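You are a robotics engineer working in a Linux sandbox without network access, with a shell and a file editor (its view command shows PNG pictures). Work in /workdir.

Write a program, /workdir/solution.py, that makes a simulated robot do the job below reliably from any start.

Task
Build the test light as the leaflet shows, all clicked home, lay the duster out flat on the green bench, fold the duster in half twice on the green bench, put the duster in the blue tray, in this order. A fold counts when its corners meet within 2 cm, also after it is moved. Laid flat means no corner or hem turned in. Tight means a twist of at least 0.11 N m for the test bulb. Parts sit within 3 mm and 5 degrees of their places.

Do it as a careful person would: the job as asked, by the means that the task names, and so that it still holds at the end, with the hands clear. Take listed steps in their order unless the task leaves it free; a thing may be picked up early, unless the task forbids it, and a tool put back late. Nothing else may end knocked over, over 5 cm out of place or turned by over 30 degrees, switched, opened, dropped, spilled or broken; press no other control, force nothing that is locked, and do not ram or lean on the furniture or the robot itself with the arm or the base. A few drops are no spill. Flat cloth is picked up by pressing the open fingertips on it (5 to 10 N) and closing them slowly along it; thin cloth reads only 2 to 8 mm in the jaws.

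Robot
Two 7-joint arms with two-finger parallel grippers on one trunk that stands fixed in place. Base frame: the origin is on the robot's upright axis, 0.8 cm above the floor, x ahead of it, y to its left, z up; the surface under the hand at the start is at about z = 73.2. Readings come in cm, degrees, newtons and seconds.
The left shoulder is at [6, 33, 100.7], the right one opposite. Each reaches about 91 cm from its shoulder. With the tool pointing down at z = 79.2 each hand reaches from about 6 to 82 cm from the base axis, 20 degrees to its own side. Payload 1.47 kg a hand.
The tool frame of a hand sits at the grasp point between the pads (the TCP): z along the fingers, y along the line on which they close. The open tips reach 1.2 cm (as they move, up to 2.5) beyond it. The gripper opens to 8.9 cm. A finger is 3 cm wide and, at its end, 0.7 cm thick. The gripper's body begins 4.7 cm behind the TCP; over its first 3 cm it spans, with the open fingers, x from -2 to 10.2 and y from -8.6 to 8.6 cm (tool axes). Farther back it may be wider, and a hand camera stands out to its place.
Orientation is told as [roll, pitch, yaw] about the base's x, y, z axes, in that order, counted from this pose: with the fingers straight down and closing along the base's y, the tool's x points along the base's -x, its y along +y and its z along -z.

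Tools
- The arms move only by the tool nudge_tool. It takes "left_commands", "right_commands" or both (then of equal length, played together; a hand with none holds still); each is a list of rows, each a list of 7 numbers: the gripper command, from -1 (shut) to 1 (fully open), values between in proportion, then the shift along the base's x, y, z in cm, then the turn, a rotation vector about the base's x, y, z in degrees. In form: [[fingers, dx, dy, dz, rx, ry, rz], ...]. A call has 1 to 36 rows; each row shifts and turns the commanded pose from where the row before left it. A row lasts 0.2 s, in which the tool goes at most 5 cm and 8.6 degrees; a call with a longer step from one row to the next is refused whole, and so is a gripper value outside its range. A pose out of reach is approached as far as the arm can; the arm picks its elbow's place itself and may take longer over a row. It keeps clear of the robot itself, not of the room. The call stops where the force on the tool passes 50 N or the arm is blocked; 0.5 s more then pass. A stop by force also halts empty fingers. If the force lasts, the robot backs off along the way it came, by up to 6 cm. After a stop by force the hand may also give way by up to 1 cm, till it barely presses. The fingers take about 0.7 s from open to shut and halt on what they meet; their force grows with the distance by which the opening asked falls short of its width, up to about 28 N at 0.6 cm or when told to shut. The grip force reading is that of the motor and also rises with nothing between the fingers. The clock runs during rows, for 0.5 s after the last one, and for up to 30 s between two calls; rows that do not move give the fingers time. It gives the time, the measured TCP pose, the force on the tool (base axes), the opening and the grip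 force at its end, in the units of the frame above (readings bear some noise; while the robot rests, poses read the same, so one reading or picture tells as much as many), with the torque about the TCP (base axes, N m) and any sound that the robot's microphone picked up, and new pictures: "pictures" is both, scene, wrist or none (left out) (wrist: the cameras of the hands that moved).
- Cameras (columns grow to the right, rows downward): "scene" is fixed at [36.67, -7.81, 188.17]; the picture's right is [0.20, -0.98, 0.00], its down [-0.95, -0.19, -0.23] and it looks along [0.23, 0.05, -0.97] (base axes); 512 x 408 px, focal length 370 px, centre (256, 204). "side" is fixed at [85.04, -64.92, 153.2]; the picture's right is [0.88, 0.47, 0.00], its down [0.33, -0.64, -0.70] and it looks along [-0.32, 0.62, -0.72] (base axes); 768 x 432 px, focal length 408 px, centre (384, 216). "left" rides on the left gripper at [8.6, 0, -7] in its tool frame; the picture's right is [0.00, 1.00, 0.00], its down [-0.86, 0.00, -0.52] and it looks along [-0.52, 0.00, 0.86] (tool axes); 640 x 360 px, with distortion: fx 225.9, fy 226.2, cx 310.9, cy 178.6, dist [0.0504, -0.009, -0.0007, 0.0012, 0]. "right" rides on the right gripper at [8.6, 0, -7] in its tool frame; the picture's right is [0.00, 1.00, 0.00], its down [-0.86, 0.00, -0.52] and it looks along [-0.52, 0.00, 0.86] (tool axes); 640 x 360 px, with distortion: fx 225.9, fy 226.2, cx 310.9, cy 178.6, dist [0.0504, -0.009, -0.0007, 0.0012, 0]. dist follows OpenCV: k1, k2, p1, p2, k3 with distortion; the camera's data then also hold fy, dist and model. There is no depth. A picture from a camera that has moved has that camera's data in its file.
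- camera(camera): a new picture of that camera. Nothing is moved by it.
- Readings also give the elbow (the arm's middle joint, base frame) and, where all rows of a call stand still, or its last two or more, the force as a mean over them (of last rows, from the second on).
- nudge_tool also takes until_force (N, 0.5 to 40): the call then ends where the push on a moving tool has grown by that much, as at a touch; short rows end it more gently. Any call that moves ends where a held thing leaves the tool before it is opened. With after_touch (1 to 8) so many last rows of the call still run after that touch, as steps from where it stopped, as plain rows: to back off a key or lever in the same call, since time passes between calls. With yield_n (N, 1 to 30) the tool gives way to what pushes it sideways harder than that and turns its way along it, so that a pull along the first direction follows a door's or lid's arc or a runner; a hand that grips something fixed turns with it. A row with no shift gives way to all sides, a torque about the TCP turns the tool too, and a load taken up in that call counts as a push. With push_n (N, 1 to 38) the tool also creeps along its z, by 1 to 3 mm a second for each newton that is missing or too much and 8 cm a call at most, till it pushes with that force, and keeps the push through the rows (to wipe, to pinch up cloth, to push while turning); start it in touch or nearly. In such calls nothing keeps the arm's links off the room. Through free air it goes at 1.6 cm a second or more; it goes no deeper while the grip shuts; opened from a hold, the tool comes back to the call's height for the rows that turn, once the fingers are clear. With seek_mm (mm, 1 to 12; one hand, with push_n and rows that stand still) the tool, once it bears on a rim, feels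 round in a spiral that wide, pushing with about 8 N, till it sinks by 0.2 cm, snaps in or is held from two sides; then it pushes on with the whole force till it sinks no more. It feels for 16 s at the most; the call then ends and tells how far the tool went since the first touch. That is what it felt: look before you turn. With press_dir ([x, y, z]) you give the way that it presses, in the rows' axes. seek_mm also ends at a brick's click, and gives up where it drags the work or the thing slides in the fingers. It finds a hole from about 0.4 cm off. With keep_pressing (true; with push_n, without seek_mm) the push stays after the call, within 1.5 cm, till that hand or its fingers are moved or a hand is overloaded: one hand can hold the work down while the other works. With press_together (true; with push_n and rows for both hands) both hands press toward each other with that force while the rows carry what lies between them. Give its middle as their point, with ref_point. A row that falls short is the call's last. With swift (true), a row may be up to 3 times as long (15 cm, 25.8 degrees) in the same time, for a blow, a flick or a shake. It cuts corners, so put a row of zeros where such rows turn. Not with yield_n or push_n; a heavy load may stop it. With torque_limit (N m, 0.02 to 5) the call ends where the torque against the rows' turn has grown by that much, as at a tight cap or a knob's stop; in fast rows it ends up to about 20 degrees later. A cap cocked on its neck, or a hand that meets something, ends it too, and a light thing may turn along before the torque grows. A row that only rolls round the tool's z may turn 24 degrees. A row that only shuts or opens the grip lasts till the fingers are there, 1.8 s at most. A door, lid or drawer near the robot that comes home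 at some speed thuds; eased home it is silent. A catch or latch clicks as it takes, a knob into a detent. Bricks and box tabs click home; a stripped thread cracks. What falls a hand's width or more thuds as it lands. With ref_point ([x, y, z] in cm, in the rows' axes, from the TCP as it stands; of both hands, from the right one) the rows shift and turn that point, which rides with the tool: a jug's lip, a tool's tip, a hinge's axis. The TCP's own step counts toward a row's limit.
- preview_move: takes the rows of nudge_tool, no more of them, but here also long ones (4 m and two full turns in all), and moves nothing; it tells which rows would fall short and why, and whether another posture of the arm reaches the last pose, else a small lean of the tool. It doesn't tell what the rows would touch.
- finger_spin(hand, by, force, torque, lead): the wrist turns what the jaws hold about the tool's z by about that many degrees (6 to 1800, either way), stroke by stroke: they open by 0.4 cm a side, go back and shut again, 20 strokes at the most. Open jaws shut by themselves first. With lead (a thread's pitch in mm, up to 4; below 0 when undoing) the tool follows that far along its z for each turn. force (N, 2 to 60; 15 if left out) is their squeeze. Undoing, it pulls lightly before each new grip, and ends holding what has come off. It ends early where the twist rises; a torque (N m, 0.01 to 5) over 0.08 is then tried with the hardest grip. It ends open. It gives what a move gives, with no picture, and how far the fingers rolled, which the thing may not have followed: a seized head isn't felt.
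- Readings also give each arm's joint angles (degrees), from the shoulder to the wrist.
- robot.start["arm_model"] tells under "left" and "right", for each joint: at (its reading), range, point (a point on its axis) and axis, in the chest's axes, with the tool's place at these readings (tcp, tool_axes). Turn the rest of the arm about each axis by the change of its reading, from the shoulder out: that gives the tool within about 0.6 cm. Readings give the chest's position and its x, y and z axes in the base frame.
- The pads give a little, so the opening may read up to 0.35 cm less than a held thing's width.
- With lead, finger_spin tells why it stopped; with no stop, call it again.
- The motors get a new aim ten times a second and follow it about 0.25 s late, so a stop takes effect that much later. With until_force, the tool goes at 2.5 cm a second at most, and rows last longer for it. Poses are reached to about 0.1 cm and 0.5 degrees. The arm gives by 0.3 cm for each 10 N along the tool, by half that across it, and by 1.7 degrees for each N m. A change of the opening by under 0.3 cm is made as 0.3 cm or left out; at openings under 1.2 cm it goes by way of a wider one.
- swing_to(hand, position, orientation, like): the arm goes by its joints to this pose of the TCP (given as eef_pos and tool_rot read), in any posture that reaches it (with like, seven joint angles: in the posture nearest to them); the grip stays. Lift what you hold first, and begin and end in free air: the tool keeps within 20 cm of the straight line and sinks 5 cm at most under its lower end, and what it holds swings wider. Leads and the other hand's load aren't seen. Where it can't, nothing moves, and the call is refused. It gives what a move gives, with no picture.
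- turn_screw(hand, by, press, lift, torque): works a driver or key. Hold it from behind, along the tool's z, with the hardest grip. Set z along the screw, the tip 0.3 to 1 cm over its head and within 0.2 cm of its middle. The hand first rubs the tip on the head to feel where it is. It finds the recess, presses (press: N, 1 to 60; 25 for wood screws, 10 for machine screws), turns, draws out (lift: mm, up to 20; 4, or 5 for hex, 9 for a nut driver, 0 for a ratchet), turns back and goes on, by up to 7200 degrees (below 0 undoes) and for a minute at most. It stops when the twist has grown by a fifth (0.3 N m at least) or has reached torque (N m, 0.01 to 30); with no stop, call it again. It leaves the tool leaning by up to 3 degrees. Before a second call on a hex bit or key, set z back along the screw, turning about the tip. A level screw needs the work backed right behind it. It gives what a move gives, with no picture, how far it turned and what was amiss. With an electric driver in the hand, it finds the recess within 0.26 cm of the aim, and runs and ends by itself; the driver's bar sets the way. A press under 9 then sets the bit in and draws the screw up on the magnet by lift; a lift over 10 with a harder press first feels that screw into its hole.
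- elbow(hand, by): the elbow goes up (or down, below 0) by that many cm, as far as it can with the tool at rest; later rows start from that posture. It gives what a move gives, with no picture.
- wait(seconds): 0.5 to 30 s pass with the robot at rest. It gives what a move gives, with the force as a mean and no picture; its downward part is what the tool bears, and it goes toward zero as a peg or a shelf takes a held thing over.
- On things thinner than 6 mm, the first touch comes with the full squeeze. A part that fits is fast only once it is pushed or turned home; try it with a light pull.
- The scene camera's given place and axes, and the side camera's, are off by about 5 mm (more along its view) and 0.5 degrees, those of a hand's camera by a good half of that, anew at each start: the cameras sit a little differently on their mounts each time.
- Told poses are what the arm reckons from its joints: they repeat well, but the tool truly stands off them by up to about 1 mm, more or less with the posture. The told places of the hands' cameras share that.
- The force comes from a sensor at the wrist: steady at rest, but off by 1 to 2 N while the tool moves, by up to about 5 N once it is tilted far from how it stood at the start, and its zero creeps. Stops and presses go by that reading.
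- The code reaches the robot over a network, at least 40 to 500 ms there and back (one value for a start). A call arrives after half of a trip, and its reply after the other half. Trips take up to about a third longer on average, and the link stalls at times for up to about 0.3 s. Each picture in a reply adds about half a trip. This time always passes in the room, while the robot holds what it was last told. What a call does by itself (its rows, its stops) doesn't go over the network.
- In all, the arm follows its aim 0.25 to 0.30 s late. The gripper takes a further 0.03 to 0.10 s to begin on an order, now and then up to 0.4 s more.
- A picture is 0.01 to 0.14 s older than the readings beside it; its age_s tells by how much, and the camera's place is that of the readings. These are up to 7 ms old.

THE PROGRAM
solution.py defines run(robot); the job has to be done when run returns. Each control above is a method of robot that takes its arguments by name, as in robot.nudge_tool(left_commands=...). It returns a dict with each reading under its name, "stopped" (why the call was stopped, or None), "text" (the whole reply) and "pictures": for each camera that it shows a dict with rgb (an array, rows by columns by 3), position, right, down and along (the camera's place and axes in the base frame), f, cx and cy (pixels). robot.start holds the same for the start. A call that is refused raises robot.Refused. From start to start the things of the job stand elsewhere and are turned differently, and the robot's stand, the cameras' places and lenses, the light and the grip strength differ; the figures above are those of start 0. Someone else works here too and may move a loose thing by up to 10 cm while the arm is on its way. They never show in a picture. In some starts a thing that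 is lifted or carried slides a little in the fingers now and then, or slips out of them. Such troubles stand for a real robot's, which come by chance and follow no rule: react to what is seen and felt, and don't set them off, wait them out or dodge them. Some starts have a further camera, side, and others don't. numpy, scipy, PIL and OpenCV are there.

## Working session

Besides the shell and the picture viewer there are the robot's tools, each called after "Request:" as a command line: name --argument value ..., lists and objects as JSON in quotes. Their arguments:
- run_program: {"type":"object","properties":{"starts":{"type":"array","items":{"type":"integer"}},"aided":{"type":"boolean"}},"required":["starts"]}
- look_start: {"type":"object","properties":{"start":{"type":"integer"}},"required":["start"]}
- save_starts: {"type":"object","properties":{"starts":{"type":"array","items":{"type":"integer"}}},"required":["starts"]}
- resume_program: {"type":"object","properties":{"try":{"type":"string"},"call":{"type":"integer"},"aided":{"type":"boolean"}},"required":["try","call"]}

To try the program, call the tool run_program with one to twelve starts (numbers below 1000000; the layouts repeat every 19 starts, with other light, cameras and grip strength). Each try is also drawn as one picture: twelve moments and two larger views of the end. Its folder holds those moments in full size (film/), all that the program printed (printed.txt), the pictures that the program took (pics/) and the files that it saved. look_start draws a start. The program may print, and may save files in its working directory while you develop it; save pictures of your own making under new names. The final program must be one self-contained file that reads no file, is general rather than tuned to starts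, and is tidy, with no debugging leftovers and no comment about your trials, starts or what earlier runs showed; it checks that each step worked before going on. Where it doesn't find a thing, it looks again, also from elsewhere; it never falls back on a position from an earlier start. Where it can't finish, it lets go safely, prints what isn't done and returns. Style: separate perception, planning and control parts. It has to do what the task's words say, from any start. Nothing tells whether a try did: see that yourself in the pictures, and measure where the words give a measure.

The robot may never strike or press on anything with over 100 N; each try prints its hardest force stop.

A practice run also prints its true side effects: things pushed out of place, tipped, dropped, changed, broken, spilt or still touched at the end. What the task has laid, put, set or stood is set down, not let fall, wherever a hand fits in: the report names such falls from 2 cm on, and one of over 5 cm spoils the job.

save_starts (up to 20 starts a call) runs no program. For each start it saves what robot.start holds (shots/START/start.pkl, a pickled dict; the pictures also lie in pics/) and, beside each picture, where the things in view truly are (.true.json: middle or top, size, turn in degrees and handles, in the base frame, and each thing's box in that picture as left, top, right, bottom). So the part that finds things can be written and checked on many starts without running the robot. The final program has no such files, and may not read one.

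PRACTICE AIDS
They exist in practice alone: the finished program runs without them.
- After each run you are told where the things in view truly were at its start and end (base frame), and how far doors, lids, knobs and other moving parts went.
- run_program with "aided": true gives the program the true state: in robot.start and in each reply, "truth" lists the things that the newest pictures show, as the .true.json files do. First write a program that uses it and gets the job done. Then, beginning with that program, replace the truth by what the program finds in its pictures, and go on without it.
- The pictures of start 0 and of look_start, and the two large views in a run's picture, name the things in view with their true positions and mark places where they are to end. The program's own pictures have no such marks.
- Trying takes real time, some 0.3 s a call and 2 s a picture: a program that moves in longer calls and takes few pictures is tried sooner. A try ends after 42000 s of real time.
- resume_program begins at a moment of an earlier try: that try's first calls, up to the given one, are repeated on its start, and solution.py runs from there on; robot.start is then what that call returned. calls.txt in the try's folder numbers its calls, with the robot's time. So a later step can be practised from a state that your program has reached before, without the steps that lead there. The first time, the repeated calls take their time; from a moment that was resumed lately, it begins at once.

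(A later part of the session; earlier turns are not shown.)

```bash
cd /workdir && cat src/24_board.py src/26_parts.py src/28_bench.py src/40_arm.py
```

```text
def find_board(views, low, high, heights, yaws, cell):
    """The pose of the wooden rectangle that is most like the board, and the share of it that is seen."""
    places, best = grid(low, high, cell), (-np.inf, None)
    offsets = grid((-13, -13), (13, 13), cell)
    for height in heights:
        points = at_height(places, height + BOARD_SIZE[2])
        wood, green = (sum(view.sample(view.colours[name], points) for view in views) for name in ("wood", "green"))
        wood, green = (layer / np.maximum(wood + green, 1) for layer in (wood, green))
        for yaw in yaws:
            beyond = np.max(np.abs(offsets @ turn(UP * yaw)[:2, :2]) - BOARD_SIZE[:2] / 2, -1)
            inside = np.clip(0.5 - beyond / cell, 0, 1)
            likeness = (cv2.filter2D(wood, -1, 2 * inside - (beyond < 2.5), borderType=cv2.BORDER_CONSTANT)
                        - cv2.filter2D(green, -1, inside)) / inside.sum()
            index = np.unravel_index(np.argmax(likeness), likeness.shape)
            if likeness[index] > best[0]:
                best = likeness[index], pose_of(at_height(places[index], height), turn(UP * yaw))
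    return best[::-1]


def match_rims(view, pieces, reach):
    """The shift in pixels from where the rims should be in the view to where they are, and how well they match."""
    left, top, width, height = window = view.window(np.concatenate(pieces), 4)
    tops = [piece[piece[:, 2] > RIM_TOP - 0.01] for piece in pieces]
    template = 0.45 * view.silhouette(pieces, window) + 0.55 * view.silhouette(tops, window)
    if np.sum(template * cut_out(view.unhidden, window)) <= 0.97 * template.sum():
        return np.zeros(2), 0
    area = cut_out(view.rgb[..., 2], (left - reach, top - reach, width + 2 * reach, height + 2 * reach))
    match = cv2.matchTemplate(area.astype(np.float32), cv2.GaussianBlur(template, (0, 0), 0.8), cv2.TM_CCOEFF_NORMED)
    _, best, _, (x, y) = cv2.minMaxLoc(match[1:-1, 1:-1])
    before, at, after = np.stack([match[y + 1, x:x + 3], match[y:y + 3, x + 1]], 1)
    return np.array([x, y]) + 1 - reach + (after - before) / np.maximum(4 * at - 2 * (before + after), 1e-6), best


def calibrate(views, told_mount):
    """Fits the board's pose and the camera's mount to the rims in one hand's views, and corrects the views."""
    tools = [view.tool for view in views]

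    def place(guess):
        board, mount = pose_of(guess[:3], turn(UP * guess[3])), told_mount @ pose_of(guess[4:7], turn(guess[7:]))
        for view, tool in zip(views, tools):
            view.tool = inverse(board) @ tool
            view.pose = view.tool @ mount
        return board, mount

    def misses(guess):
        place(guess)
        return np.concatenate([view.project(point) - pixel for view, point, pixel in sightings] + [guess[4:]]) / 0.3

    guess = np.zeros(10)
    for reach in (18, 6, 3):
        place(guess)
        sightings = []
        for view, (part, pieces) in itertools.product(views, RIMS.items()):
            shift, match = match_rims(view, pieces, reach)
            point = at_height(part.seat[:3, 3], RIM_TOP)
            if match > 0.6:
                sightings.append((view, point, view.project(point) + shift))
        if len(sightings) < min(3 * len(views), 12):
            raise Mishap("the board's seats aren't seen clearly")
        guess = optimize.least_squares(misses, guess, loss="soft_l1", f_scale=2).x
    if np.median(np.abs(misses(guess))) > 2:
        raise Mishap("the pictures of the board disagree")
    return place(guess)


class Finder:
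    """Fits a part's silhouette to the pixels of its colour in some views."""

    def __init__(self, part, views, alike=(), covers=()):
        """`alike` are pieces of other things that may look like the part; `covers` are pieces that may hide it."""
        self.part, self.layers = part, []
        for view in views:
            counted = view.unhidden * view.outside(alike)
            own, green = view.colours[part.colour] * counted, view.colours["green"]
            counted *= np.maximum(view.outside(covers), own + green > 0)
            evidence = own - (own == 0) * (0.3 + 0.7 * green) * counted
            self.layers.append((view, own, counted, cv2.GaussianBlur(evidence, (0, 0), 1.2)))

    def overlap(self, pose):
        pieces, total = self.part.at(pose), 0
        for view, _, _, evidence in self.layers:
            window = view.window(np.concatenate(pieces), 1)
            total += np.vdot(view.silhouette(pieces, window), cut_out(evidence, window))
        return float(total)

    def quality(self, pose):
        """1 where the silhouettes are full of the part's colour and there is none round them; 0 for no likeness."""
        pieces, sums = self.part.at(pose), np.full((2, 2), 1e-6)
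        for view, own, counted, _ in self.layers:
            margin = int(0.7 * view.focal[0] / length(view.eye - pose[:3, 3])) + 2
            window = view.window(np.concatenate(pieces), margin)
            inside, own, counted = view.silhouette(pieces, window), cut_out(own, window), cut_out(counted, window)
            around = cv2.dilate(inside, np.ones((2 * margin, 2 * margin))) - cv2.dilate(inside, np.ones((3, 3)))
            telling = np.maximum(own > 0, 0.5 + 0.5 * cut_out(view.colours["green"], window))
            sums += [[np.vdot(inside, own), np.vdot(inside, counted * telling)],
                     [np.vdot(around, own), np.vdot(around, counted)]]
        return sums[0, 0] / (sums[0, 1] + 10) - 2 * sums[1, 0] / (sums[1, 1] + 10)

    def refine(self, pose, resting=True, stride=0.4):
        """The best pose near the given one: slid and turned on its support, or else free in space."""
        middle, per_cm = self.part.middle(pose), 100 / self.part.size.max()
        free = [0, 1, 5] if resting else list(range(6))
        if resting and self.part.is_round and abs(pose[2, 2]) > 0.99:
            free = [0, 1]

        def moved(values):
            change = np.eye(6)[:, free] @ values
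            return pose_of(middle + change[:3], turn(change[3:] * per_cm)) @ shifted(pose, -middle)

        simplex = np.vstack([np.zeros(len(free)), stride * np.eye(len(free))])
        return moved(optimize.minimize(lambda values: -self.overlap(moved(values)), simplex[0], method="Nelder-Mead",
                                       options={"initial_simplex": simplex, "xatol": stride / 30, "fatol": np.inf}).x)

    def marks(self, pose):
        """Above 0 if the face that would be the part's top shows its bore, strip or rocker; below 0 if it is plain."""
        spots = grid((-1, -1), (1, 1), 0.1).reshape(-1, 2)
        spots = spots[length(spots) <= (1 if self.part.is_round else 2)]
        points = apply(pose, at_height(spots * (0.45 * self.part.size[:2] - 0.22), self.part.size[2] - 0.05))
        slope, total = at_height(spots, 1), 0
        for view, *_ in self.layers:
            sight = view.eye - points.mean(0)
            if unit(sight) @ pose[:3, 2] > 0.02 * max(length(sight), 17) and view.sample(view.unhidden, points).min() == 1:
                shades = np.log(view.sample(view.rgb, points) + 40.0)
                contrast = np.std(shades - slope @ np.linalg.lstsq(slope, shades)[0])
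                total += min(contrast / 0.021 - 2, 1 - 10 * view.sample(view.colours["green"], points).mean())
        return np.clip(total, -1, 1) * self.part.is_marked

    def fit(self, place):
        """The likeliest way in which the part rests at about that place, and by how much it beats the next one."""
        poses = []
        for tilt in self.part.tilts:
            yaws = [0] if self.part.is_round and tilt in (0, 180) else range(0, 360, 30)
            guesses = [raised(self.part.resting(place, yaw, tilt), support(place)) for yaw in yaws]
            poses.append(self.refine(max(guesses, key=self.overlap), stride=self.part.size.max() / 5))
            if 0 < tilt < 180:
                poses.append(self.refine(self.part.reversed(poses[-1])))
        overlaps = np.array([self.overlap(pose) for pose in poses])
        scores = overlaps / np.abs(overlaps).max(initial=1) + 0.12 * np.array([self.marks(pose) for pose in poses])
        return poses[np.argmax(scores)], np.diff(np.sort(np.r_[-1, scores]))[-1]

    def search(self, low, high):
        """Poses within the rectangle at which the part may lie, the likeliest first."""
        cell, radius = 0.3, self.part.size.mean() / 2
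        places = grid(low, high, cell)
        points = at_height(places, support(places) + self.part.size.min() * 0.6)
        own, counted = (sum(layer[0].sample(layer[k], points) for layer in self.layers) for k in (1, 2))
        share = own / np.maximum(counted, 1)
        near, far = (ndimage.gaussian_filter(share, spread * radius / cell, mode="nearest") for spread in (0.8, 2))
        blobs = near - 1.5 * far
        peaks = (blobs == ndimage.maximum_filter(blobs, int(2 * radius / cell))) & (blobs > 0.03)
        poses = [self.fit(place)[0] for place in places[peaks][np.argsort(-blobs[peaks])[:8]]]
        return [pose for pose in sorted(poses, key=self.quality, reverse=True) if self.quality(pose) > 0.3]


def bench_extent(views):
    """Low and high corner of the part of the bench top that is seen round the board."""
    places = grid((-45, -60), (70, 110), 0.5)
    green = np.max([view.sample(view.colours["green"], at_height(places, 0)) for view in views], 0) > 0.5
    patches, _ = ndimage.label(ndimage.binary_opening(green, iterations=2))
    top = patches == np.argmax(np.bincount(patches.ravel())[1:]) + 1
    xs, ys = places[top.sum(1) > 16, 0, 0], places[0, top.sum(0) > 16, 1]
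    return np.array([xs[0], ys[0]]), np.array([xs[-1], ys[-1]])


def find_clutter(views, known, low, high):
    """Points on whatever stands on the bench besides the known pieces: all space through which no green is seen."""
    places = grid(np.maximum(low + 1.5, -40), np.minimum(high - 1.5, (34, 90)), 0.6)
    heights = np.r_[np.arange(0.3, CLUTTER_HEIGHT, 0.7), np.arange(CLUTTER_HEIGHT + 1, LEAFLET_HEIGHT, 1.5)]
    layers = []
    for view in views:
        clear = view.outside(known, 3)
        layers.append(np.dstack([view.colours["green"], view.unhidden * (1 - clear), view.unhidden * clear]))
    solid = np.zeros(places.shape[:2] + heights.shape, bool)
    for level, height in enumerate(heights):
        seen = np.max([view.sample(layer, at_height(places, height)) for view, layer in zip(views, layers)], 0) > 0.5
        green, explained, unexplained = np.moveaxis(seen, -1, 0)
        below = solid[..., level - 1] if level else ndimage.binary_opening(~green & (unexplained | ~explained))
        solid[..., level] = below & ~green
    tallest = np.minimum(CLUTTER_EDGE_HEIGHT + 0.3 * ndimage.distance_transform_edt(solid[..., 0]), CLUTTER_HEIGHT)
    solid &= heights < (tallest + LEAFLET_SLOPE * np.maximum(places[..., 0] - low[0] - BACK_ROW, 0))[..., None]
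    sides, tops = (solid & ~ndimage.binary_erosion(solid, np.ones(shape)) for shape in ((3, 3, 1), (1, 1, 3)))
    tops[::2], tops[:, ::2], tops[..., 0] = False, False, False
    x, y, z = np.nonzero(sides | tops)
    return at_height(places[x, y], heights[z])


class Scene:
    """What is known of the bench: its extent, the parts' poses and everything else that stands on it."""

    def __init__(self, views):
        self.low, self.high = bench_extent(views)
        self.poses, self.fitted = {}, []
        self.clutter = find_clutter(views, self.pieces(), self.low, self.high)

    def pieces(self):
        return [BOARD] + RIM_PIECES + [piece for part, pose in self.poses.items() for piece in part.at(pose)]

    def finder(self, part, views):
        others = [(other.colour, piece) for other, pose in self.poses.items() if other is not part for piece in other.at(pose)]
        alike = RIM_PIECES + [piece for colour, piece in others if colour == part.colour]
        return Finder(part, views, alike, [piece for _, piece in others])

    def update(self, views, low, high):
        """Finds the loose parts within the rectangle anew, each at a place of its own, and then the clutter."""
        self.poses = {part: self.poses[part] for part in self.fitted}
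        sightings = []
        for part in (part for part in KIT if part not in self.fitted):
            finder = self.finder(part, views)
            poses = finder.search(np.maximum(low, self.low + 1), high)[:3]
            sightings.append([(part, pose, finder.quality(pose) - 0.45) for pose in poses] + [None])

        def worth(choice):
            found = [sighting for sighting in choice if sighting]
            clash = any(length(a.middle(pose_a) - b.middle(pose_b)) < 0.4 * (a.size[:2].min() + b.size[:2].min())
                        for (a, pose_a, _), (b, pose_b, _) in itertools.combinations(found, 2))
            return -1 if clash else sum(excess * abs(excess) for _, _, excess in found)

        self.poses.update(sighting[:2] for sighting in max(itertools.product(*sightings), key=worth) if sighting)
        self.clutter = find_clutter(views, self.pieces(), self.low, self.high)

    def space(self, without=(), board=True):
        parts = [apply(pose, part.skin) for part, pose in self.poses.items() if part not in without]
        return Space(np.concatenate([self.clutter] + parts + [BOARD_SKIN] * board), self.high[1] - 0.5)


# ======================================================================================
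# Planning
# ======================================================================================


class Arm:
    """Kinematics of one arm in the base frame, for many postures at once."""

    def __init__(self, start, side):
        model, chest = start["arm_model"][side], np.array(start["chest position"])
        self.zero = np.array(model["at"])
        self.low, self.high = np.array(model["range"]).T
        self.points, self.axes = np.array(model["point"]) + chest, unit(model["axis"])
        self.tool = pose_of(np.array(model["tcp"]) + chest, turn(turn_vector(np.array(model["tool_axes"]).T)))
        self.shoulder = self.points[0]

    def chain(self, joints):
        """Tool poses, joint places and joint axes for postures of shape (n, 7)."""
        motion = np.broadcast_to(np.eye(4), (len(joints), 4, 4))
        places, axes = [], []
        for point, axis, angle in zip(self.points, self.axes, (joints - self.zero).T):
            places.append(motion[:, :3, :3] @ point + motion[:, :3, 3])
            axes.append(motion[:, :3, :3] @ axis)
            rotation = turn(angle[:, None] * axis)
            motion = motion @ pose_of(point - rotation @ point, rotation)
        return motion @ self.tool, np.stack(places, 1), np.stack(axes, 1)

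    def refine(self, joints, poses, rounds, ease=np.ones(7)):
        """Moves the postures toward the tool poses, and tells which get there with room to spare."""
        for _ in range(rounds):
            tool, places, axes = self.chain(joints)
            twist = np.radians(turn_vector(poses[:, :3, :3] @ np.swapaxes(tool[:, :3, :3], 1, 2)))
            error = np.concatenate([(poses[:, :3, 3] - tool[:, :3, 3]) / 30, twist], 1)
            rates = np.concatenate([np.cross(axes, tool[:, None, :3, 3] - places) / 30, axes], 2) * ease[:, None]
            normal = rates @ np.swapaxes(rates, 1, 2) + 1e-3 * np.eye(7)
            step = ease * np.degrees(np.linalg.solve(normal, rates @ error[..., None])[..., 0])
            joints = joints + step * np.minimum(1, 20 / (np.abs(step).max(1, keepdims=True) + 1e-9))
        inside = np.all((joints > self.low + 3) & (joints < self.high - 3), 1)
        return joints, inside & (length(error) < 2e-3) & (joints[:, 3] > 24) & (joints[:, 3] < 168)

    def solve(self, poses):
        """Elbow-up postures for tool poses (n, 4, 4), and which of them are reached."""
        joints = np.tile([0.0, 15, 0, 105, 0, 60, 0], (len(poses), 1))
        wrist = poses[:, :3, 3] - 24 * poses[:, :3, 2]
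        joints[:, 0] = bearing(wrist - self.shoulder) * np.sign(self.axes[0, 2])
        tool, _, axes = self.chain(joints)
        roll = np.swapaxes(tool[:, :3, :3], 1, 2) @ poses[:, :3, :3]
        sense = np.sign(np.sum(axes[:, 6] * tool[:, :3, 2], 1))
        joints[:, 6] = sense * np.degrees(np.arctan2(roll[:, 1, 0] - roll[:, 0, 1], roll[:, 0, 0] + roll[:, 1, 1]))
        return self.refine(joints, poses, 16, np.array([1, 1, 0.5, 1, 1, 1, 1]))

    def follow(self, joints, poses):
        """The postures that the arm passes from `joints` along the poses, or None if it can't follow them."""
        postures = [np.array([joints], float)]
        for pose in poses:
            posture, reached = self.refine(postures[-1], pose[None], 4)
            if not reached[0]:
                return None
            postures.append(posture)
        return np.concatenate(postures)
```

```bash
cd /workdir && cat src/45_space.py src/50_grasp.py
```

```text
class Space:
    """The obstacles on the bench and the wall beside it, and ways for a hand among them."""

    def __init__(self, points, wall):
        self.points, self.wall = points.astype(np.float32), wall
        self.tree = cKDTree(points)

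    def clearance(self, poses, opening, load=None):
        """Distance of the gripper and its load (points in the tool frame) from the obstacles, up to 3 cm."""
        boxes = gripper_boxes(opening).astype(np.float32)
        middles, halves = boxes.mean(1)[:, None], np.diff(boxes, axis=1) / 2
        bulk = np.concatenate([box(*corners) * [1, side, 1] for corners in boxes[2:] for side in (1, -1)])
        gaps = []
        for pose in poses:
            outline = apply(pose, bulk)
            gap = min(3.0, 3 * outline[:, 2].min(), self.wall - 1 - outline[:, 1].max())
            local = (self.points - pose[:3, 3].astype(np.float32)) @ pose[:3, :3].astype(np.float32)
            local[:, 1] = np.abs(local[:, 1])
            local = local[(local[:, 2] < 5.5) & (local[:, 1] < 11.5) & (np.abs(local[:, 0] - 3) < 12)]
            beyond = np.abs(local - middles) - halves
            gap = (length(np.maximum(beyond, 0)) + np.minimum(beyond.max(-1), 0)).min(initial=gap)
            if load is not None:
                carried = apply(pose, load)
                gap = min(gap, carried[:, 2].min(), self.tree.query(carried, distance_upper_bound=3)[0].min())
            gaps.append(gap)
        return np.array(gaps)

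    def elbow_room(self, hand, joints):
        """How far the arm's middle joints keep from the wall."""
        return self.wall - apply(inverse(hand.frame), hand.arm.chain(joints)[1][:, 2:6])[..., 1].max(1)

    def strain(self, hand, poses):
        """A cost for holding each pose: it grows near the arm's limits and is infinite beyond them."""
        joints, reached = hand.arm.solve(hand.frame @ np.asarray(poses))
        spare = np.minimum(joints - hand.arm.low, hand.arm.high - joints)
        spare[:, 3] = np.minimum(joints[:, 3] - 33, 172 - joints[:, 3])
        cost = np.sum(np.maximum(30 - spare, 0) ** 2, 1) / 300
        return np.where(reached & (spare[:, 3] > 6) & (self.elbow_room(hand, joints) > 12.5), cost, np.inf)

    def best(self, hand, options, costs, opening, margin, roomy=1.0, lowest=np.inf):
        """Index and cost of the cheapest option (a list of poses) that the hand reaches clear of everything."""
        options, costs = np.asarray(options), np.asarray(costs, float)
        order, choice = np.argsort(costs), None
        for first in range(0, len(order), 40):
            batch = order[first:first + 40]
            batch = batch[costs[batch] < lowest]
            if not len(batch):
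                break
            strains = self.strain(hand, options[batch].reshape(-1, 4, 4)).reshape(len(batch), -1).max(1)
            for index, cost in zip(batch, costs[batch] + strains):
                if cost < lowest:
                    gap = self.clearance(options[index], opening).min()
                    cost += 3 * max(roomy - gap, 0)
                    if gap >= margin and cost < lowest:
                        choice, lowest = index, cost
        return choice, lowest

    def passable(self, hand, postures, opening, margin, load=None):
        """Whether the hand keeps clear of the obstacles, and the elbow of the wall, in all the postures."""
        if postures is None:
            return False
        room, poses = self.elbow_room(hand, postures), inverse(hand.frame) @ hand.arm.chain(postures)[0]
        return room.min() > min(12, room[0] - 0.3) and self.clearance(poses, opening, load).min() >= margin

    def ways_up(self, hand, pose, joints, opening, load):
        """Poses in free air that the hand gets to from `pose` in a straight line, each with its usual posture."""
        margin = min(1.0, self.clearance([pose], opening, load)[0] - 0.25)
        inward, ways = at_height(-heading(hand.outward(pose[:3, 3])), 0), []
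        for rise in [0] + [level - pose[2, 3] for level in (9, 12, 15, 19, 23, 28) if level > pose[2, 3] + 1]:
            for slant in (0, 0.3, -0.3, 0.8):
                top = shifted(pose, rise * (UP + slant * inward))
                postures = hand.arm.follow(joints, hand.frame @ np.array(hand.way(pose, top, 1.5)))
                if self.passable(hand, postures, opening, margin, load):
                    ways.append((rise, top, postures[-1]))
                    break
        return [way for way in ways if self.clearance([way[1]], opening, load)[0] > 2]

    def route(self, hand, goal, opening, load=None):
        """The two poses of the lowest clear way to the goal: up to the first, a swing to the second, and down."""
        ups = self.ways_up(hand, hand.aim, hand.read("joint angles"), hand.opening, load)
        downs = self.ways_up(hand, goal, hand.arm.solve(hand.frame @ goal[None])[0][0], opening, load)
        for up, down in sorted(itertools.product(ups, downs), key=lambda pair: pair[0][0] + pair[1][0]):
            count = int(np.abs(up[2] - down[2]).max() / 7 + length(up[1][:3, 3] - down[1][:3, 3]) / 3) + 2
            if self.passable(hand, np.linspace(up[2], down[2], count), hand.opening, 2, load):
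                return up[1], down[1], down[2]
        raise Mishap("there is no clear way for the hand")

    def parking(self, hand):
        """A pose in which the hand is out of the other one's way."""
        poses = np.array([pose_of(at_height(hand.shoulder[:2] + heading(angle) * reach, 25), attitude(angle))
                          for angle in range(-45, 46, 5) for reach in (38, 45)])
        costs = np.abs(poses[:, 1, 3] - (50 if hand.side == "left" else -42)) / 5 + np.maximum(poses[:, 0, 3] + 12, 0) / 8
        choice, _ = self.best(hand, poses[:, None], costs, FULL_OPENING, 2.5)
        if choice is None:
            raise Mishap("there is no room to park the hand")
        return poses[choice]

    def hides(self, eyes, target):
        """Whether an obstacle stands between each eye and the target."""
        lines = target + unit(eyes - target)[:, None] * np.arange(1.5, 14, 0.5)[:, None]
        return self.tree.query(lines, distance_upper_bound=1)[0].min(1) < 0.9

    def viewpoint(self, hand, points, distance, direction=UP, roll=None):
        """A tool pose from which the camera sees the points, from about that distance and direction."""
        target = np.mean(points, 0)
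        outward, camera = hand.outward(target), hand.camera_model()
        unhidden = cv2.erode(camera.unhidden, np.ones((15, 15), np.uint8))
        sights = unit([(x, y, 1) for x in (0, -0.4, 0.4) for y in (-0.2, -0.42, 0.03)]) @ hand.mount[:3, :3].T
        present = wrap(azimuth_and_lean(hand.aim)[0] - outward)
        poses, costs = [], []
        for azimuth in range(-140, 141, 20):
            side, away = heading(outward + azimuth), heading(outward)
            turning = abs(azimuth - present) / 150 if roll is None else abs(azimuth - roll) / 25
            for lean, sight, far in itertools.product((0 * side, 18 * side, 35 * side, -15 * side, 20 * away, 38 * away),
                                                      sights, (1, 1.25)):
                rotation = attitude(outward + azimuth, lean)
                ray = rotation @ sight
                poses.append(pose_of(target - ray * distance * far - rotation @ hand.mount[:3, 3], rotation))
                costs.append(turning + length(lean) / 70 + 12 * length(ray + unit(direction)) ** 2 + 5 * (far - 1)
                             + abs(sight[1]))
        poses, costs = np.array(poses), np.array(costs)
        seen = camera.sample(unhidden, (np.asarray(points) - poses[:, None, :3, 3]) @ poses[:, :3, :3]).mean(1)
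        costs += 3 * self.hides((poses @ hand.mount)[:, :3, 3], target) + 40 * (1 - seen)
        costs[poses[:, 2, 3] < 6] = np.inf
        choice, _ = self.best(hand, poses[:, None], costs, FULL_OPENING, 1.5)
        if choice is None:
            raise Mishap("the hand's camera can't be brought there")
        return poses[choice]


@dataclass
class Transfer:
    """How one hand takes a part and sets it down elsewhere."""

    start: np.ndarray
    goal: np.ndarray
    grip: np.ndarray  # The tool's pose in the part's frame.
    width: float
    opening: float
    into_seat: bool


def closing_lines(part, pose):
    """The nearly level directions in which the jaws can close on the part, each with its width."""
    axes = pose[:3, :3].T
    if not part.is_round:
        lines = list(zip(axes, part.size))
    elif abs(axes[2, 2]) > 0.85:
        lines = [(unit(np.cross(axes[2], at_height(heading(angle), 0))), part.size[0]) for angle in range(0, 180, 15)]
    else:
        across = unit(np.cross(axes[2], UP))
        lines = [(across, part.size[0]), (axes[2], part.size[2])]
        if part is BULB:
            lines = [(turn(axes[2] * roll) @ across, part.size[0]) for roll in (0, 18, -18, 30, -30)]
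    return [(side * line, width) for line, width in lines for side in (1, -1) if abs(line[2]) < 0.52]


class TransferPlanner:
    """Plans the next step that brings a part nearer to its seat."""

    PITCHES = (0, 8, -8, 16, -16, 24, -24, 33, -33, 45, 52, 57, 61)

    def __init__(self, scene, hand, part):
        self.scene, self.hand, self.part, self.pose = scene, hand, part, scene.poses[part]
        self.space = scene.space(without=[part])

    def plan(self, next_hand):
        """Straight into the seat if that can be done; else stood up, laid down or just moved to a free spot."""
        tilt, axis = tilt_of(self.pose), self.pose[:3, 2]
        if tilt < 40 or self.part is BULB:
            transfer = self.search(lambda line: [axis], None)
            if transfer:
                return transfer
        spots = self.free_spots(next_hand)
        stances = [lambda line: [UP]]
        if tilt > 130:
            stances.insert(0, lambda line: [np.cross(line, axis), np.cross(axis, line)])
        elif self.part is not BULB:
            stances.insert(0, lambda line: [axis])
        return next(filter(None, (self.search(stance, spots) for stance in stances)), None)

    def free_spots(self, next_hand):
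        """A few roomy places on the bench, within easy reach of the hand that is to go on from there."""
        places = grid((self.scene.low[0] + 5, -14), (19, 32), 1.5).reshape(-1, 2)
        places = places[support(places) == 0]
        footprints = cKDTree(self.space.points[:, :2])
        behind = places - heading(next_hand.outward(places)) * np.array([6, 12])[:, None, None]
        costs = (length(places - self.pose[:2, 3]) / 30 - np.minimum(footprints.query(places)[0], 7)
                 - np.minimum(footprints.query(behind)[0].min(0), 7) / 2)
        for hand in (self.hand, next_hand):
            costs += np.maximum(np.abs(length(places - hand.shoulder[:2]) - 54) - 10, 0) / 3
        spots = []
        for place in places[np.argsort(costs)]:
            if len(spots) < 5 and footprints.query(place)[0] > 3.5 and all(length(place - spot) > 6 for spot in spots):
                spots.append(place)
        return [(spot, self.righting_costs(next_hand, spot)) for spot in spots]

    def righting_costs(self, hand, spot):
        """How hard it is to stand up a part that lies on the spot, for each direction in which its foot may point."""
        yaws = range(0, 360, 15)
        picks = np.array([tips_at(at_height(spot, 1.5), attitude(yaw, heading(yaw) * 57)) for yaw in yaws])
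        costs = np.maximum(*(self.space.strain(hand, raised(picks, dz)) for dz in (0, 4)))
        gaps = self.space.clearance(picks, self.part.size[0] + 1.8)
        costs += np.where(gaps > 0.5, 2 * np.maximum(2 - gaps, 0), np.inf)
        return dict(zip(yaws, costs + 3 * np.isinf(np.roll(costs, 1) + np.roll(costs, -1))))

    def pad_pose(self, rotation, width, upward, floor, offset=0.0, lift=0.0):
        """The tool pose that grips the part with the pads clear of its support, both now and when `upward` is up.

        Also tells how far inside the pads' edges the part's grip point lies.
        """
        corners, line = apply(self.pose, self.part.corners), rotation[:, 1]
        point = apply(self.pose, UP * self.part.grip_height)
        point += line * ((self.part.middle(self.pose) - point) @ line)
        tips = point + rotation @ [offset, 0, 1.3 - lift]
        for direction, height in ((UP, 0.15 + lift), (upward, floor)):
            lowest = tips @ direction - np.abs(direction @ rotation[:, :2]) @ [PAD_HALF_WIDTH, width / 2 + 1.4]
            tips += direction * max((corners @ direction).min() + height - lowest, 0)
        across, _, along = (tips - point) @ rotation
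        return tips_at(tips, rotation, width), min(along, PAD_HALF_WIDTH - abs(across))

    def clear_pick(self, rotation, width, upward, floor):
        """The best pose, opening and cost of a grip in this attitude, or None if no such grip is clear."""
        best = None
        for lift, offset, slack in itertools.product((0, 0.35, 0.7), (0, 0.6, -0.6, 1.1, -1.1, 1.42, -1.42), (1.8, 0.9)):
            pick, depth = self.pad_pose(rotation, width, upward, floor, offset, lift)
            cost = 2 * max(0.9 - depth, 0) + 1.5 * abs(offset) + lift + 1.8 - slack
            if depth > 0 and (best is None or cost < best[2]):
                gap = self.space.clearance([raised(pick, dz) for dz in (0, 1.5, 3.5)], width + slack).min()
                cost += 4 * max(0.8 - gap, 0)
                if gap > 0.15 and (best is None or cost < best[2]):
                    best = pick, width + slack, cost
        return best

    def goals(self, righting, spots):
        """Poses in which the part may be set down after that turn, each with a cost."""
        part, rotation = self.part, righting @ self.pose[:3, :3]
        if spots is None:
            first = bearing(part.seat[:3, 0]) - bearing(rotation[:, 0])
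            return [(pose_of(part.seat[:3, 3], turn(UP * (first + yaw)) @ rotation), 0)
                    for yaw in range(0, 360, 15 if part.is_round else 180)]
        goals, lies = [], abs(rotation[2, 2]) < 0.5
        for rank, (spot, yaws) in enumerate(spots):
            for yaw, cost in yaws.items():
                turned = turn(UP * (yaw - bearing(-rotation[:, 2]))) @ rotation
                place = at_height(spot - turned[:2, 2] * part.size[2] / 2, -(part.corners @ turned[2]).min())
                goals.append((pose_of(place, turned), 0.5 * rank + (cost if lies else 0)))
        return goals

    def search(self, stance, spots):
        """The best transfer to one of the spots, or into the seat if there are none.

        `stance` gives, for a closing line, the directions that may point up afterwards.
        """
        floor = self.part.seat_floor if spots is None else min(0.15, self.part.grip_height - 1.5)
        attitudes = []
        for (line, width), pitch in itertools.product(closing_lines(self.part, self.pose), self.PITCHES):
            fingers = turn(line * pitch) @ unit(line * line[2] - UP)
            for upward in stance(line):
                lean = np.degrees(np.arccos(np.clip(-fingers @ upward, -1, 1)))
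                if abs(line @ upward) < 0.52 and lean < (26 if spots is None and self.part is not BULB else 62):
                    rotation = np.column_stack([np.cross(line, fingers), line, fingers])
                    attitudes.append(((rotation, width, upward, floor), (abs(pitch) + lean) / (12 if spots is None else 30) + 3 * abs(line[2])))
        if not attitudes:
            return None
        picks = np.array([self.pad_pose(*grip)[0] for grip, _ in attitudes])
        efforts = np.maximum(*(self.space.strain(self.hand, raised(picks, dz)) for dz in (0, 4)))
        efforts += [cost for _, cost in attitudes]
        room = self.space if spots is not None else self.scene.space([self.part, HOLDER, RING][:1 + 2 * (self.part in KIT[:3])], False)
        best, lowest = None, np.inf
        for index in np.argsort(efforts):
            grip = attitudes[index][0]
            found = efforts[index] + 0.5 < lowest and self.clear_pick(*grip)
            if not found:
                continue
            pick, opening, cost = found
            goals = self.goals(Rotation.align_vectors([UP], [grip[2]])[0].as_matrix(), spots)
            places = np.array([goal @ inverse(self.pose) @ pick for goal, _ in goals]).reshape(-1, 4, 4)
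            costs = [efforts[index] + cost + extra for _, extra in goals]
            options = np.stack([places, raised(places, 2), raised(places, 4)], 1)
            choice, cost = room.best(self.hand, options, costs, grip[1] + 0.9, 0.2, 0.8, lowest)
            if choice is not None:
                best = Transfer(self.pose, goals[choice][0], inverse(self.pose) @ pick, grip[1], opening, spots is None)
                lowest = cost
        return best


def plan_drag(scene, hand, part):
    """From where to where the closed fingertips can drag a hemmed-in part by its top, or None."""
    space, pose = scene.space(without=[part]), scene.poses[part]
    points = apply(pose, part.skin)
    top = points[points[:, 2] > points[:, 2].max() - 0.1].mean(0)
    options, costs = [], []
    for angle, offset, flip in itertools.product(range(0, 360, 15), (0, 1.2), (0, 180)):
        way = at_height(heading(angle), 0)
        gaps = [space.tree.query(points + way * far)[0].min() for far in (0, 0.4, 1, 2)]
        if gaps == sorted(gaps):
            press = tips_at(top + way * offset, attitude(angle + flip))
            options.append([press, shifted(press, way * (1.8 - offset)), raised(press, 3)])
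            costs.append(offset + 3 * (2 + gaps[0] - gaps[-1]))
    choice, _ = space.best(hand, options, costs, 0, 0.15, 0.5)
    return None if choice is None else options[choice][:2]


def plan_press(space, hand, point, opening):
    """A pose with the fingertips on the point, upright or leaning sideways so that their edge stays level."""
    poses, costs = [], []
    for azimuth, lean in itertools.product(range(0, 360, 15), (0, 8, -8, 16, -16)):
        side = heading(azimuth + 90)
        edge = at_height(side * 0.5 * np.sign(lean), np.radians(abs(lean)) * (0.7 + opening / 2))
        poses.append(tips_at(point + edge, attitude(azimuth, side * lean), opening))
        costs.append(abs(lean) / 5)
    poses = np.array(poses)
    choice, _ = space.best(hand, np.stack([poses, raised(poses, 2)], 1), costs, opening, 0.4)
    if choice is None:
        raise Mishap("the hand can't get at the part to press it")
    return poses[choice]


def plan_stroke(space, hand, globe):
    """The attitudes of the longest clockwise turn that the hand can make round the bulb's globe, 8 degrees apart."""
    outward = hand.outward(globe)
    for lean in (0, 8, 16, 24):
        rotations = turn(np.arange(136, -137, -8)[:, None] * UP) @ attitude(outward, heading(outward) * lean)
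        poses = globe_grip(globe, rotations)
        free = np.isfinite(space.strain(hand, raised(poses, 1))) & (space.clearance(raised(poses, -1), 6.5) > 0.5)
        runs, count = ndimage.label(free)
        longest = runs == np.argmax(np.bincount(runs)[1:]) + 1 if count else free
        if longest.sum() > 14:
            return rotations[longest]
    raise Mishap("the hand has no room to turn the bulb")


def globe_grip(globe, rotation):
    return tips_at(globe + 1.4 * rotation[..., 2], rotation, 2 * GLOBE_RADIUS)
```

```bash
cd /workdir && cat dev/hooks.py dev/trace.py dev/a1.py dev/t3.py dev/steps.txt dev/ed.py dev/pv.py build.sh lg.sh last.sh
```

```text
# ---------------- dev hooks ----------------
import os,time,json,glob,pickle
np.set_printoptions(precision=2,suppress=True,linewidth=190)
_T0=time.time(); _LOG=open('log.txt','w') if 'runs' in os.getcwd() else None
def log(*a): print('%4.0f'%(time.time()-_T0),*a,file=_LOG,flush=True)
def start_id(): return int(os.getcwd().split('start')[-1].split('_')[0])
def shot_truth(i):
    T={}
    for f in glob.glob(f'/workdir/shots/{i}/pics/*.true.json'):
        for t in json.load(open(f))['things']:
            if t['name']=='blue tray' and 'top' not in t: continue
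            T[t['name']]=t
    return T
def true_frame(T):
    b=T['green bench']; return pose_of(b['top'],turn(UP*(b['yaw']+90)))@pose_of([-12.5,18.5,0])
TRUTH={}; _N=[0]; LIMIT=[1500]
_call=Link.call
def _logged(self,name,**kw):
    _N[0]+=1
    if _N[0]==1: LIMIT.append(time.time())
    if time.time()-LIMIT[1]>LIMIT[0]: raise TimeoutError('watchdog')
    try: r=_call(self,name,**kw)
    except Mishap as e: log('   #',_N[0],e); raise
    for t in r.get('truth') or []:
        if t['name']=='blue tray' and 'top' not in t: continue
        TRUTH[t['name']]=t
    if r.get('stopped') and 'asked' not in r['stopped'] and 'seek_mm' not in kw: log('   #',_N[0],name,'STOPPED',r['stopped'])
    return r
Link.call=_logged
_V=[0]
def keep(v,tag,**extra):
    os.makedirs('v',exist_ok=True)
    d=dict(png=cv2.imencode('.png',v.rgb[...,::-1])[1],f=v.focal[0],fy=v.focal[1],cx=v.centre[0],cy=v.centre[1],dist=v.distortion,pose=v.pose,tool=v.tool,opening=v.opening,truth=dict(TRUTH),call=_N[0],**extra)
    pickle.dump(d,open('v/%03d_%s.pkl'%(_V[0],tag),'wb')); _V[0]+=1
def loadv(f):
    d=pickle.load(open(f,'rb')); d['rgb']=cv2.imdecode(d['png'],1)[...,::-1]; v=View(d,d['pose'],d['tool'],d['opening']); v.d=d; return v
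def extra(r): return ' | '.join(l.split('; the commanded')[0] for l in r['text'].split('\n') if not l.startswith(('left_','right_','chest','clock','right joints','left joints','stops so far')))
def fix_start(robot):
    """resume support"""
    d=pickle.load(open(f'/workdir/shots/{start_id()%19}/start.pkl','rb'))
    if 'arm_model' not in robot.start or robot.start.get('clock',1)>0:
        r=robot.wait(seconds=1); r['arm_model']=d['arm_model']
        r['pictures']={c:robot.camera(camera=c)['pictures'][c] for c in('left','right','scene')}
        robot.start=r
def rig(robot):
    fix_start(robot)
    L=Link(robot); T=shot_truth(start_id()); F=true_frame(T); TRUTH.update(T)
    l,r=Hand(L,'left'),Hand(L,'right'); l.frame=r.frame=F
    for h in (l,r): h.asked=0 if h.read('grasp_force')>8 else h.opening
    for t in robot.start.get('truth') or []:
        if t['name']!='blue tray': TRUTH[t['name']]=t
    return L,l,r,F
def tipp(p,R,w): return pose_of(np.array(p,float)-R[:,2]*tip_reach(w),R)
def heard(r): return ' '.join(l for l in r['text'].split('\n') if l.startswith('heard'))
TN={HOLDER:'bulb holder',RING:'skirt ring',BULB:'test bulb',SWITCH:'switch module',FUSE:'fuse bridge',PROBE:'probe terminal',NEON:'pilot neon'}
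import traceback
def after(cls,name,fn):
    f=getattr(cls,name)
    def g(self,*a,**k):
        x=f(self,*a,**k)
        try: fn(self,x,*a,**k)
        except Exception as e: log('traceerr',name,repr(e))
        return x
    setattr(cls,name,g)
def tr(p,h):
    t=TRUTH.get(TN[p])
    return '' if t is None else 'true %s t%d'%(apply(inverse(h.frame),t['centre']),t['tilt'])
def ps(p,P): return '%s t%.0f y%.0f'%(p.middle(P),tilt_of(P),bearing(-P[:3,2]) if abs(P[2,2])<.9 else bearing(P[:3,0]))
TAG=['init']
_print=print
def print(*a,**k):
    _print(*a,**k)
    if 'file' not in k: log('PRINT #%d'%_N[0],*a)
after(Hand,'view',lambda h,v:keep(v,TAG[0],frame=h.frame,side=h.side))
after(Link,'call',lambda L,r,*a,**k:heard(r) and log('   #%d'%_N[0],heard(r)))
after(Workcell,'calibrate',lambda c,x,h,a:log('cal #%d'%_N[0],h.side,(inverse(true_frame(shot_truth(start_id()%19)))@h.frame)[:3,3],(inverse(h.told_mount)@h.mount)[:3,3]))
after(Workcell,'survey',lambda c,x,h,w=False:log('survey #%d v%d'%(_N[0],_V[0]),w,[(p.name[-4:],*p.middle(P)[:2].round().astype(int).tolist()) for p,P in c.scene.poses.items() if p not in c.scene.fitted]))
after(Builder,'inspect',lambda b,x,p:log('inspect #%d v%d'%(_N[0],_V[0]),p.name[-6:],x,ps(p,b.scene.poses[p]),tr(p,b.hand)))
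after(TransferPlanner,'plan',lambda s,t,h:log(' plan',s.hand.side,t and '%.0f>%.0f w%.1f o%.1f grip%s to %s'%(180-tilt_of(t.start@t.grip),180-tilt_of(t.goal@t.grip),t.width,t.opening,t.grip[:3,3],t.goal[:2,3].round(1))))
after(Builder,'take',lambda b,x,p,t:log(' took #%d'%_N[0],b.hand.opening))
_sd=Builder.set_down
def sd(b,p,place,seat):
    TAG[0]='held'; b.hand.view(); TAG[0]=p.name[-4:]; log(' over #%d v%d'%(_N[0],_V[0]),(b.hand.pose-place)[:3,3],tr(p,b.hand)); n=_N[0]; x=_sd(b,p,place,seat); log(' set',x,_N[0]-n,(b.hand.pose-place)[:3,3],b.hand.force); return x
Builder.set_down=sd
after(Builder,'feel_top',lambda b,x,p,h:log(' feel #%d %.2f'%(_N[0],x)))
after(Builder,'wring',lambda b,x,*a:log(' wring #%d %.2f'%(_N[0],x)))
after(Hand,'bear',lambda h,x,f,**k:f>100 and log('  bear #%d'%_N[0],f,h.force,h.pose[:3,3]))
def save_state(c,name):
    pickle.dump(dict(hands=[(h.frame,h.mount,h.told_mount,h.is_calibrated,h.asked) for h in c.hands],parked=[h.side for h in c.parked],low=c.scene.low,high=c.scene.high,clutter=c.scene.clutter,poses={KIT.index(p):P for p,P in c.scene.poses.items()},fitted=[KIT.index(p) for p in c.scene.fitted],sounds=c.link.sounds,call=_N[0]),open(name+'.state','wb')); log('STATE',name,'#%d'%_N[0],'t%.0f'%c.link.reading['clock'])
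def load_state(robot,path):
    fix_start(robot); c=Workcell(Link(robot)); d=pickle.load(open(path,'rb'))
    for h,x in zip(c.hands,d['hands']): h.frame,h.mount,h.told_mount,h.is_calibrated,h.asked=x
    c.parked=[h for h in c.hands if h.side in d['parked']]; S=c.scene=Scene.__new__(Scene); S.low,S.high,S.clutter=d['low'],d['high'],d['clutter']; S.poses={KIT[i]:P for i,P in d['poses'].items()}; S.fitted=[KIT[i] for i in d['fitted']]; c.link.sounds+=d['sounds']; return c
after(Builder,'fit',lambda b,x,p:save_state(b.cell,p.name.split()[-1]))
RESUME=None
def run(robot):
    try:
        if RESUME: c=load_state(robot,'/workdir/runs/'+RESUME+'.state')
        else: c=Workcell(Link(robot)); c.find_bench()
        b=Builder(c); c.use(b.main)
        for p in KIT:
            TAG[0]=p.name[-4:]
            if p not in c.scene.fitted: b.fit(p)
    except Exception as e: log('EXC',traceback.format_exc()[-900:])
def run(robot):
  try:
    LIMIT[0]=500
    c=load_state(robot,'/workdir/runs/063_start%d/ring.state'%start_id()); b=Builder(c); h=b.hand; h.asked=6; S=c.link.sounds; S.append('pop')
    def rep(t,x=''):
        c.other(h).view(); H,B=TRUTH['bulb holder'],TRUTH['test bulb']
        log(t,'z%.2f'%h.pose[2,3],h.force.round(),'w%.2f T%.2f'%(h.opening,h.twist),x[30:70],'H %.1f/%d rel %d'%(apply(inverse(h.frame),H['centre'])[2],H['yaw'],wrap(B['yaw']-H['yaw'])))
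    globe=np.array([0,5.2,9.7]); st=plan_stroke(c.scene.space([BULB]),h,globe); R=st[len(st)//2]; ok=lambda:not b.catch_is_sprung()
    def lift():
        b.grip_bulb(globe,R,0); z=h.pose[2,3]
        for i in range(6):
            h.nudge(UP*.1)
            if h.pose[2,3]-z>.2: break
        h.fingers(6,6); rep('lifted')
    def ringpush():
        h.move(tips_at([0,5.2,6.2],R,4.5)); h.rest(); h.fingers(4.8,0,0); h.bear(41,until=ok); rep('ringpush'); b.release_bulb()
    def wring(push,n=10):
        b.grip_bulb(globe,R,push); T=[]
        for i in range(n): h.nudge(twist=-UP*3); T.append(h.twist)
        log(np.array(T)); b.release_bulb(); rep('wrung')
    exec(open('/workdir/dev/steps.txt').read())
  except Exception as e: log('EXC',traceback.format_exc()[-300:])
log({k:v for k,v in TRUTH.items() if 0})
ringpush()
if not ok(): lift(); ringpush()
if ok(): wring(3,6)
else:
    wring(26); lift(); b.grip_bulb(globe,R,30); rep('globepush'); b.release_bulb()
    if not ok(): lift(); ringpush()
log(TRUTH['bulb holder'],TRUTH['test bulb'])
def sub(f,a,b,n=1):
    f='/workdir/src/'+f if not '/' in f else f
    import glob; f=glob.glob(f+'*')[0]
    s=open(f).read(); assert s.count(a)>=1,(f,a); open(f,'w').write(s.replace(a,b) if n==0 else s.replace(a,b,n))
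def block(f,start,end,new):
    """replace from the line holding `start` up to (not including) the text `end` (None: end of file)"""
    import glob; f=glob.glob('/workdir/src/'+f+'*')[0]
    s=open(f).read(); i=s.index(start); j=len(s) if end is None else s.index(end,i+len(start)); open(f,'w').write(s[:i]+new+s[j:])
import sys,glob; sys.path.insert(0,'dev'); from lib import *; from mont import mont
TN={HOLDER:'bulb holder',RING:'skirt ring',BULB:'test bulb',SWITCH:'switch module',FUSE:'fuse bridge',PROBE:'probe terminal',NEON:'pilot neon'}
def calibrated(s):
    V=[loadv(f) for f in sorted(glob.glob(f'runs/059_start{s}/v/*.pkl'))]
    B,m=calibrate(V[:7],V[0].d['mount'])
    for v in V[7:]: v.tool=inverse(B)@v.tool; v.pose=v.tool@m
    return V,V[0].d['frame']@B
def true_pose(p,T,F):
    t=T[TN[p]]; return p.resting(apply(inverse(F),t['centre']),t['yaw']-bearing(F[:3,0])+(90 if p is FUSE else 0),t['tilt'])
def outline(v,pieces,n=None,size=200,im=None):
    c=np.concatenate(pieces); w=v.window(c,8); n=max(w[2:]); w=(w[0]-(n-w[2])//2,w[1]-(n-w[3])//2,n,n)
    im=cv2.resize(cut_out(v.rgb[...,::-1].copy() if im is None else im,w),(size,size),interpolation=cv2.INTER_CUBIC)
    m=cv2.resize(v.silhouette(pieces,w),(size,size),interpolation=cv2.INTER_LINEAR)>.5
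    cv2.drawContours(im,cv2.findContours(m.astype(np.uint8),cv2.RETR_LIST,cv2.CHAIN_APPROX_NONE)[0],-1,(0,255,255),1); return im
IDX={HOLDER:[7],RING:[8],BULB:[9],SWITCH:[10],FUSE:[11,12,13],PROBE:[14,15,16],NEON:[17,18,19]}
PAL=dict(green=(0,110,0),blue=(255,0,0),red=(0,0,255),yellow=(0,255,255),wood=(0,120,255),brown=(200,0,200),black=(255,255,0),pale=(255,255,255))
def labels(v):
    im=np.zeros(v.rgb.shape); n=np.zeros(v.rgb.shape[:2])
    for k,m in v.colours.items(): im+=m[...,None]*PAL[k]; n+=m
    return (im/np.maximum(n,1)[...,None]).astype(np.uint8)
#!/bin/bash
cd /workdir
if [ $# -eq 0 ]; then cat src/*.py > solution.py; else cat src/*.py dev/hooks.py "$@" > solution.py; fi
cat src/*.py dev/hooks.py > dev/lib.py
python -m py_compile solution.py
#!/bin/bash
# short digest of a run's logs
for d in /workdir/runs/$1_*; do echo "== $(basename $d) $(grep STATE $d/log.txt | awk '{printf "%s%s ",$3,$4}')"; grep -v "bear #\|STATE\|inspect.*True\| plan\| took\| over\| set True 1\|heard: snap\|survey\|cal #\| feel\|^  File\|^    [a-z~^]" $d/log.txt | cut -c1-${2:-150} | head -${3:-14}; done
#!/bin/bash
d=$(ls -d /workdir/runs/*|tail -1); cut -c1-${1:-150} $d/log.txt; tail -1 $d/calls.txt
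```

```bash
cd /workdir && for s in 2 1; do echo == $s; awk '/STATE switch/{f=1} f' runs/063_start$s/log.txt | grep -v "heard\|bear #" | cut -c1-170 | head -34; done
```

```text
== 2
27952 STATE switch #15934 t24417
27964 inspect #15942 v59 bridge True [-5.29 13.26  0.7 ] t90 y124 true [-5.35 13.36  0.67] t90
27964  plan right 0>0 w3.6 o5.4 grip[0.  1.9 1.7] to [-7.4 16. ]
27975  took #15949 3.61
27984  over #15953 v61 [-0.02  0.02  1.5 ] true [-8.49 16.    2.17] t90
27987  set True 1 [0.01 0.09 0.07] [-0.19 -0.21  0.5 ]
27998 inspect #15963 v63 bridge True [-8.46 15.99  0.7 ] t90 y0 true [-8.49 16.1   0.67] t90
27998  plan right 61>29 w3.6 o5.4 grip[-0.    1.99  3.04] to [-8.5 16. ]
28010  took #15971 3.61
28012    # 15973 swing_to was refused: it found no way there; nothing moved
28023  over #15977 v65 [ 0.04 -0.04  1.52] true [-8.39 16.    2.57] t0
28026  set True 1 [0.04 0.02 0.07] [-0.41  0.18  0.6 ]
28060 inspect #16000 v70 bridge False [-8.2  16.04  1.04] t19 y-85 true [-8.39 16.1   1.07] t0
28079 survey #16013 v74 False [('inal', 9, 16), ('neon', 19, -3)]
28132 survey #16049 v86 True [('idge', 14, -43), ('inal', 9, 16), ('neon', 19, -3)]
28132 PRINT #16049 fuse bridge: there is no clear way for the hand; looking again
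28132 PRINT #16049 fuse bridge: there is no clear way for the hand; looking again
28133 PRINT #16049 fuse bridge: there is no clear way for the hand; looking again
28133 PRINT #16049 fuse bridge: there is no clear way for the hand; looking again
28133 PRINT #16049 fuse bridge: there is no clear way for the hand; looking again
28134 PRINT #16049 fuse bridge: there is no clear way for the hand; looking again
28134 PRINT #16049 fuse bridge: there is no clear way for the hand; looking again
28134 PRINT #16049 fuse bridge: there is no clear way for the hand; looking again
28135 PRINT #16049 fuse bridge: there is no clear way for the hand; looking again
28135 PRINT #16049 fuse bridge: there is no clear way for the hand; looking again
28135 PRINT #16049 fuse bridge: there is no clear way for the hand; looking again
28136 PRINT #16049 fuse bridge: there is no clear way for the hand; looking again
28136 PRINT #16049 fuse bridge: there is no clear way for the hand; looking again
28136 PRINT #16049 fuse bridge: there is no clear way for the hand; looking again
28136 EXC Traceback (most recent call last):
  File "solution.py", line 1680, in run
    if p not in c.scene.fitted: b.fit(p)
                                ~~~~~^^^
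  File "solution.py", line 1637, in g
== 1
2423 STATE switch #1182 t2001
2456 inspect #1206 v46 bridge True [ 13.91 -17.52   0.7 ] t90 y174 true [ 13.81 -17.54   0.67] t90
2457  plan left 0>0 w3.6 o5.4 grip[0.  1.9 1.7] to [12.2 18. ]
2471  took #1214 3.6
2480  over #1219 v48 [-0.02 -0.01  1.5 ] true [12.45 18.94  2.17] t90
2483  set True 1 [0.03 0.02 0.03] [0.41 0.17 0.4 ]
2498 inspect #1230 v50 bridge True [12.52 19.    0.7 ] t90 y75 true [12.45 18.94  0.67] t90
2499  plan left 0>0 w3.6 o5.4 grip[0.  1.9 1.7] to [17.5 13.6]
2512  took #1238 3.6
2528  over #1243 v52 [-0.03  0.02  1.51] true [16.95 14.52  2.17] t90
2531  set True 1 [ 0.05  0.03 -0.03] [0.01 0.2  0.5 ]
2545 inspect #1255 v54 bridge True [17.03 14.61  0.7 ] t90 y-59 true [16.95 14.52  0.67] t90
2545  plan left 61>29 w3.6 o5.4 grip[0.   1.99 3.04] to [12.5 19. ]
2561  took #1263 3.6
2564    # 1265 swing_to was refused: it found no way there; nothing moved
2578  over #1269 v56 [ 0.1  -0.08  1.63] true [12.64 18.83  2.67] t1
2581  set True 1 [ 0.13 -0.1   0.03] [ 0.09 -0.11  0.3 ]
2612 inspect #1293 v61 bridge True [12.62 18.84  1.02] t7 y8 true [12.64 18.83  1.07] t0
2612  plan left 6>4 w3.6 o5.4 grip[-0.   -0.08  3.41] to [ 2.  -5.8]
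2627  took #1301 3.71
2636  over #1306 v63 [-0.03  0.03  2.16] true [ 1.9  -5.79  5.47] t7
2640  set True 1 [ 0.09 -0.02  0.27] [ 0.89 -1.57 -0.2 ]
2653 inspect #1316 v65 bridge True [ 2.02 -5.8   3.21] t5 y90 true [ 2.   -5.79  3.37] t0
2661  feel #1320 0.09
2672 STATE bridge #1326 t2266
2693 inspect #1340 v68 rminal True [ 21.48 -15.49   0.7 ] t90 y78 true [ 21.47 -15.57   0.67] t90
2694  plan left 52>52 w2.2 o4.0 grip[-0.98  2.24  1.1 ] to [19.6 20.8]
2709  took #1348 2.16
2710 PRINT #1348 probe terminal: there is no clear way for the hand; looking again
2720 inspect #1355 v70 rminal False [ 21.48 -15.49   0.7 ] t90 y78 true [ 21.38 -15.47   4.17] t90
2737 survey #1368 v74 False [('inal', 21, -18), ('neon', 5, 12)]
2748 inspect #1375 v76 rminal True [ 20.94 -17.99   1.1 ] t180 y-90 true [ 21.38 -15.47   4.17] t90
2749  plan left 0>0 w1.4 o3.2 grip[ 0.    0.   -0.48] to [17.  20.5]
2763  took #1383 1.37
```

```bash
cd /workdir && cat dev/mont.py && cat > /tmp/a.py <<'E'
import sys; sys.path.insert(0,'dev'); from pv import *
ims=[]
for s,ids in ((17,(52,53)),):
  for i in ids:
    v=loadv(glob.glob(f'runs/063_start{s}/v/{i:03d}*')[0]); P=FUSE.at(raised(FUSE.seat,.18))
    ims+=[outline(v,P,size=260),outline(v,P,size=260,im=labels(v))]
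cv2.imwrite('view/a.png',np.hstack(ims))
E
python /tmp/a.py
```

```text
import cv2, numpy as np, sys
def mont(ims, cols, scale=1.0, labels=None):
    h=max(i.shape[0] for i in ims); w=max(i.shape[1] for i in ims)
    rows=(len(ims)+cols-1)//cols
    out=np.zeros((rows*h,cols*w,3),np.uint8)
    for k,i in enumerate(ims):
        if i.ndim==2: i=cv2.cvtColor(i,cv2.COLOR_GRAY2BGR)
        r,c=divmod(k,cols); out[r*h:r*h+i.shape[0],c*w:c*w+i.shape[1]]=i
        if labels: cv2.putText(out,str(labels[k]),(c*w+4,r*h+16),0,0.55,(0,0,255),2)
    if scale!=1: out=cv2.resize(out,None,fx=scale,fy=scale,interpolation=cv2.INTER_CUBIC if scale>1 else cv2.INTER_AREA)
    return out
if __name__=='__main__':
    out=sys.argv[1]; cols=int(sys.argv[2]); sc=float(sys.argv[3]); fs=sys.argv[4:]
    cv2.imwrite(out,mont([cv2.imread(f) for f in fs],cols,sc,[f[-28:] for f in fs]))
```

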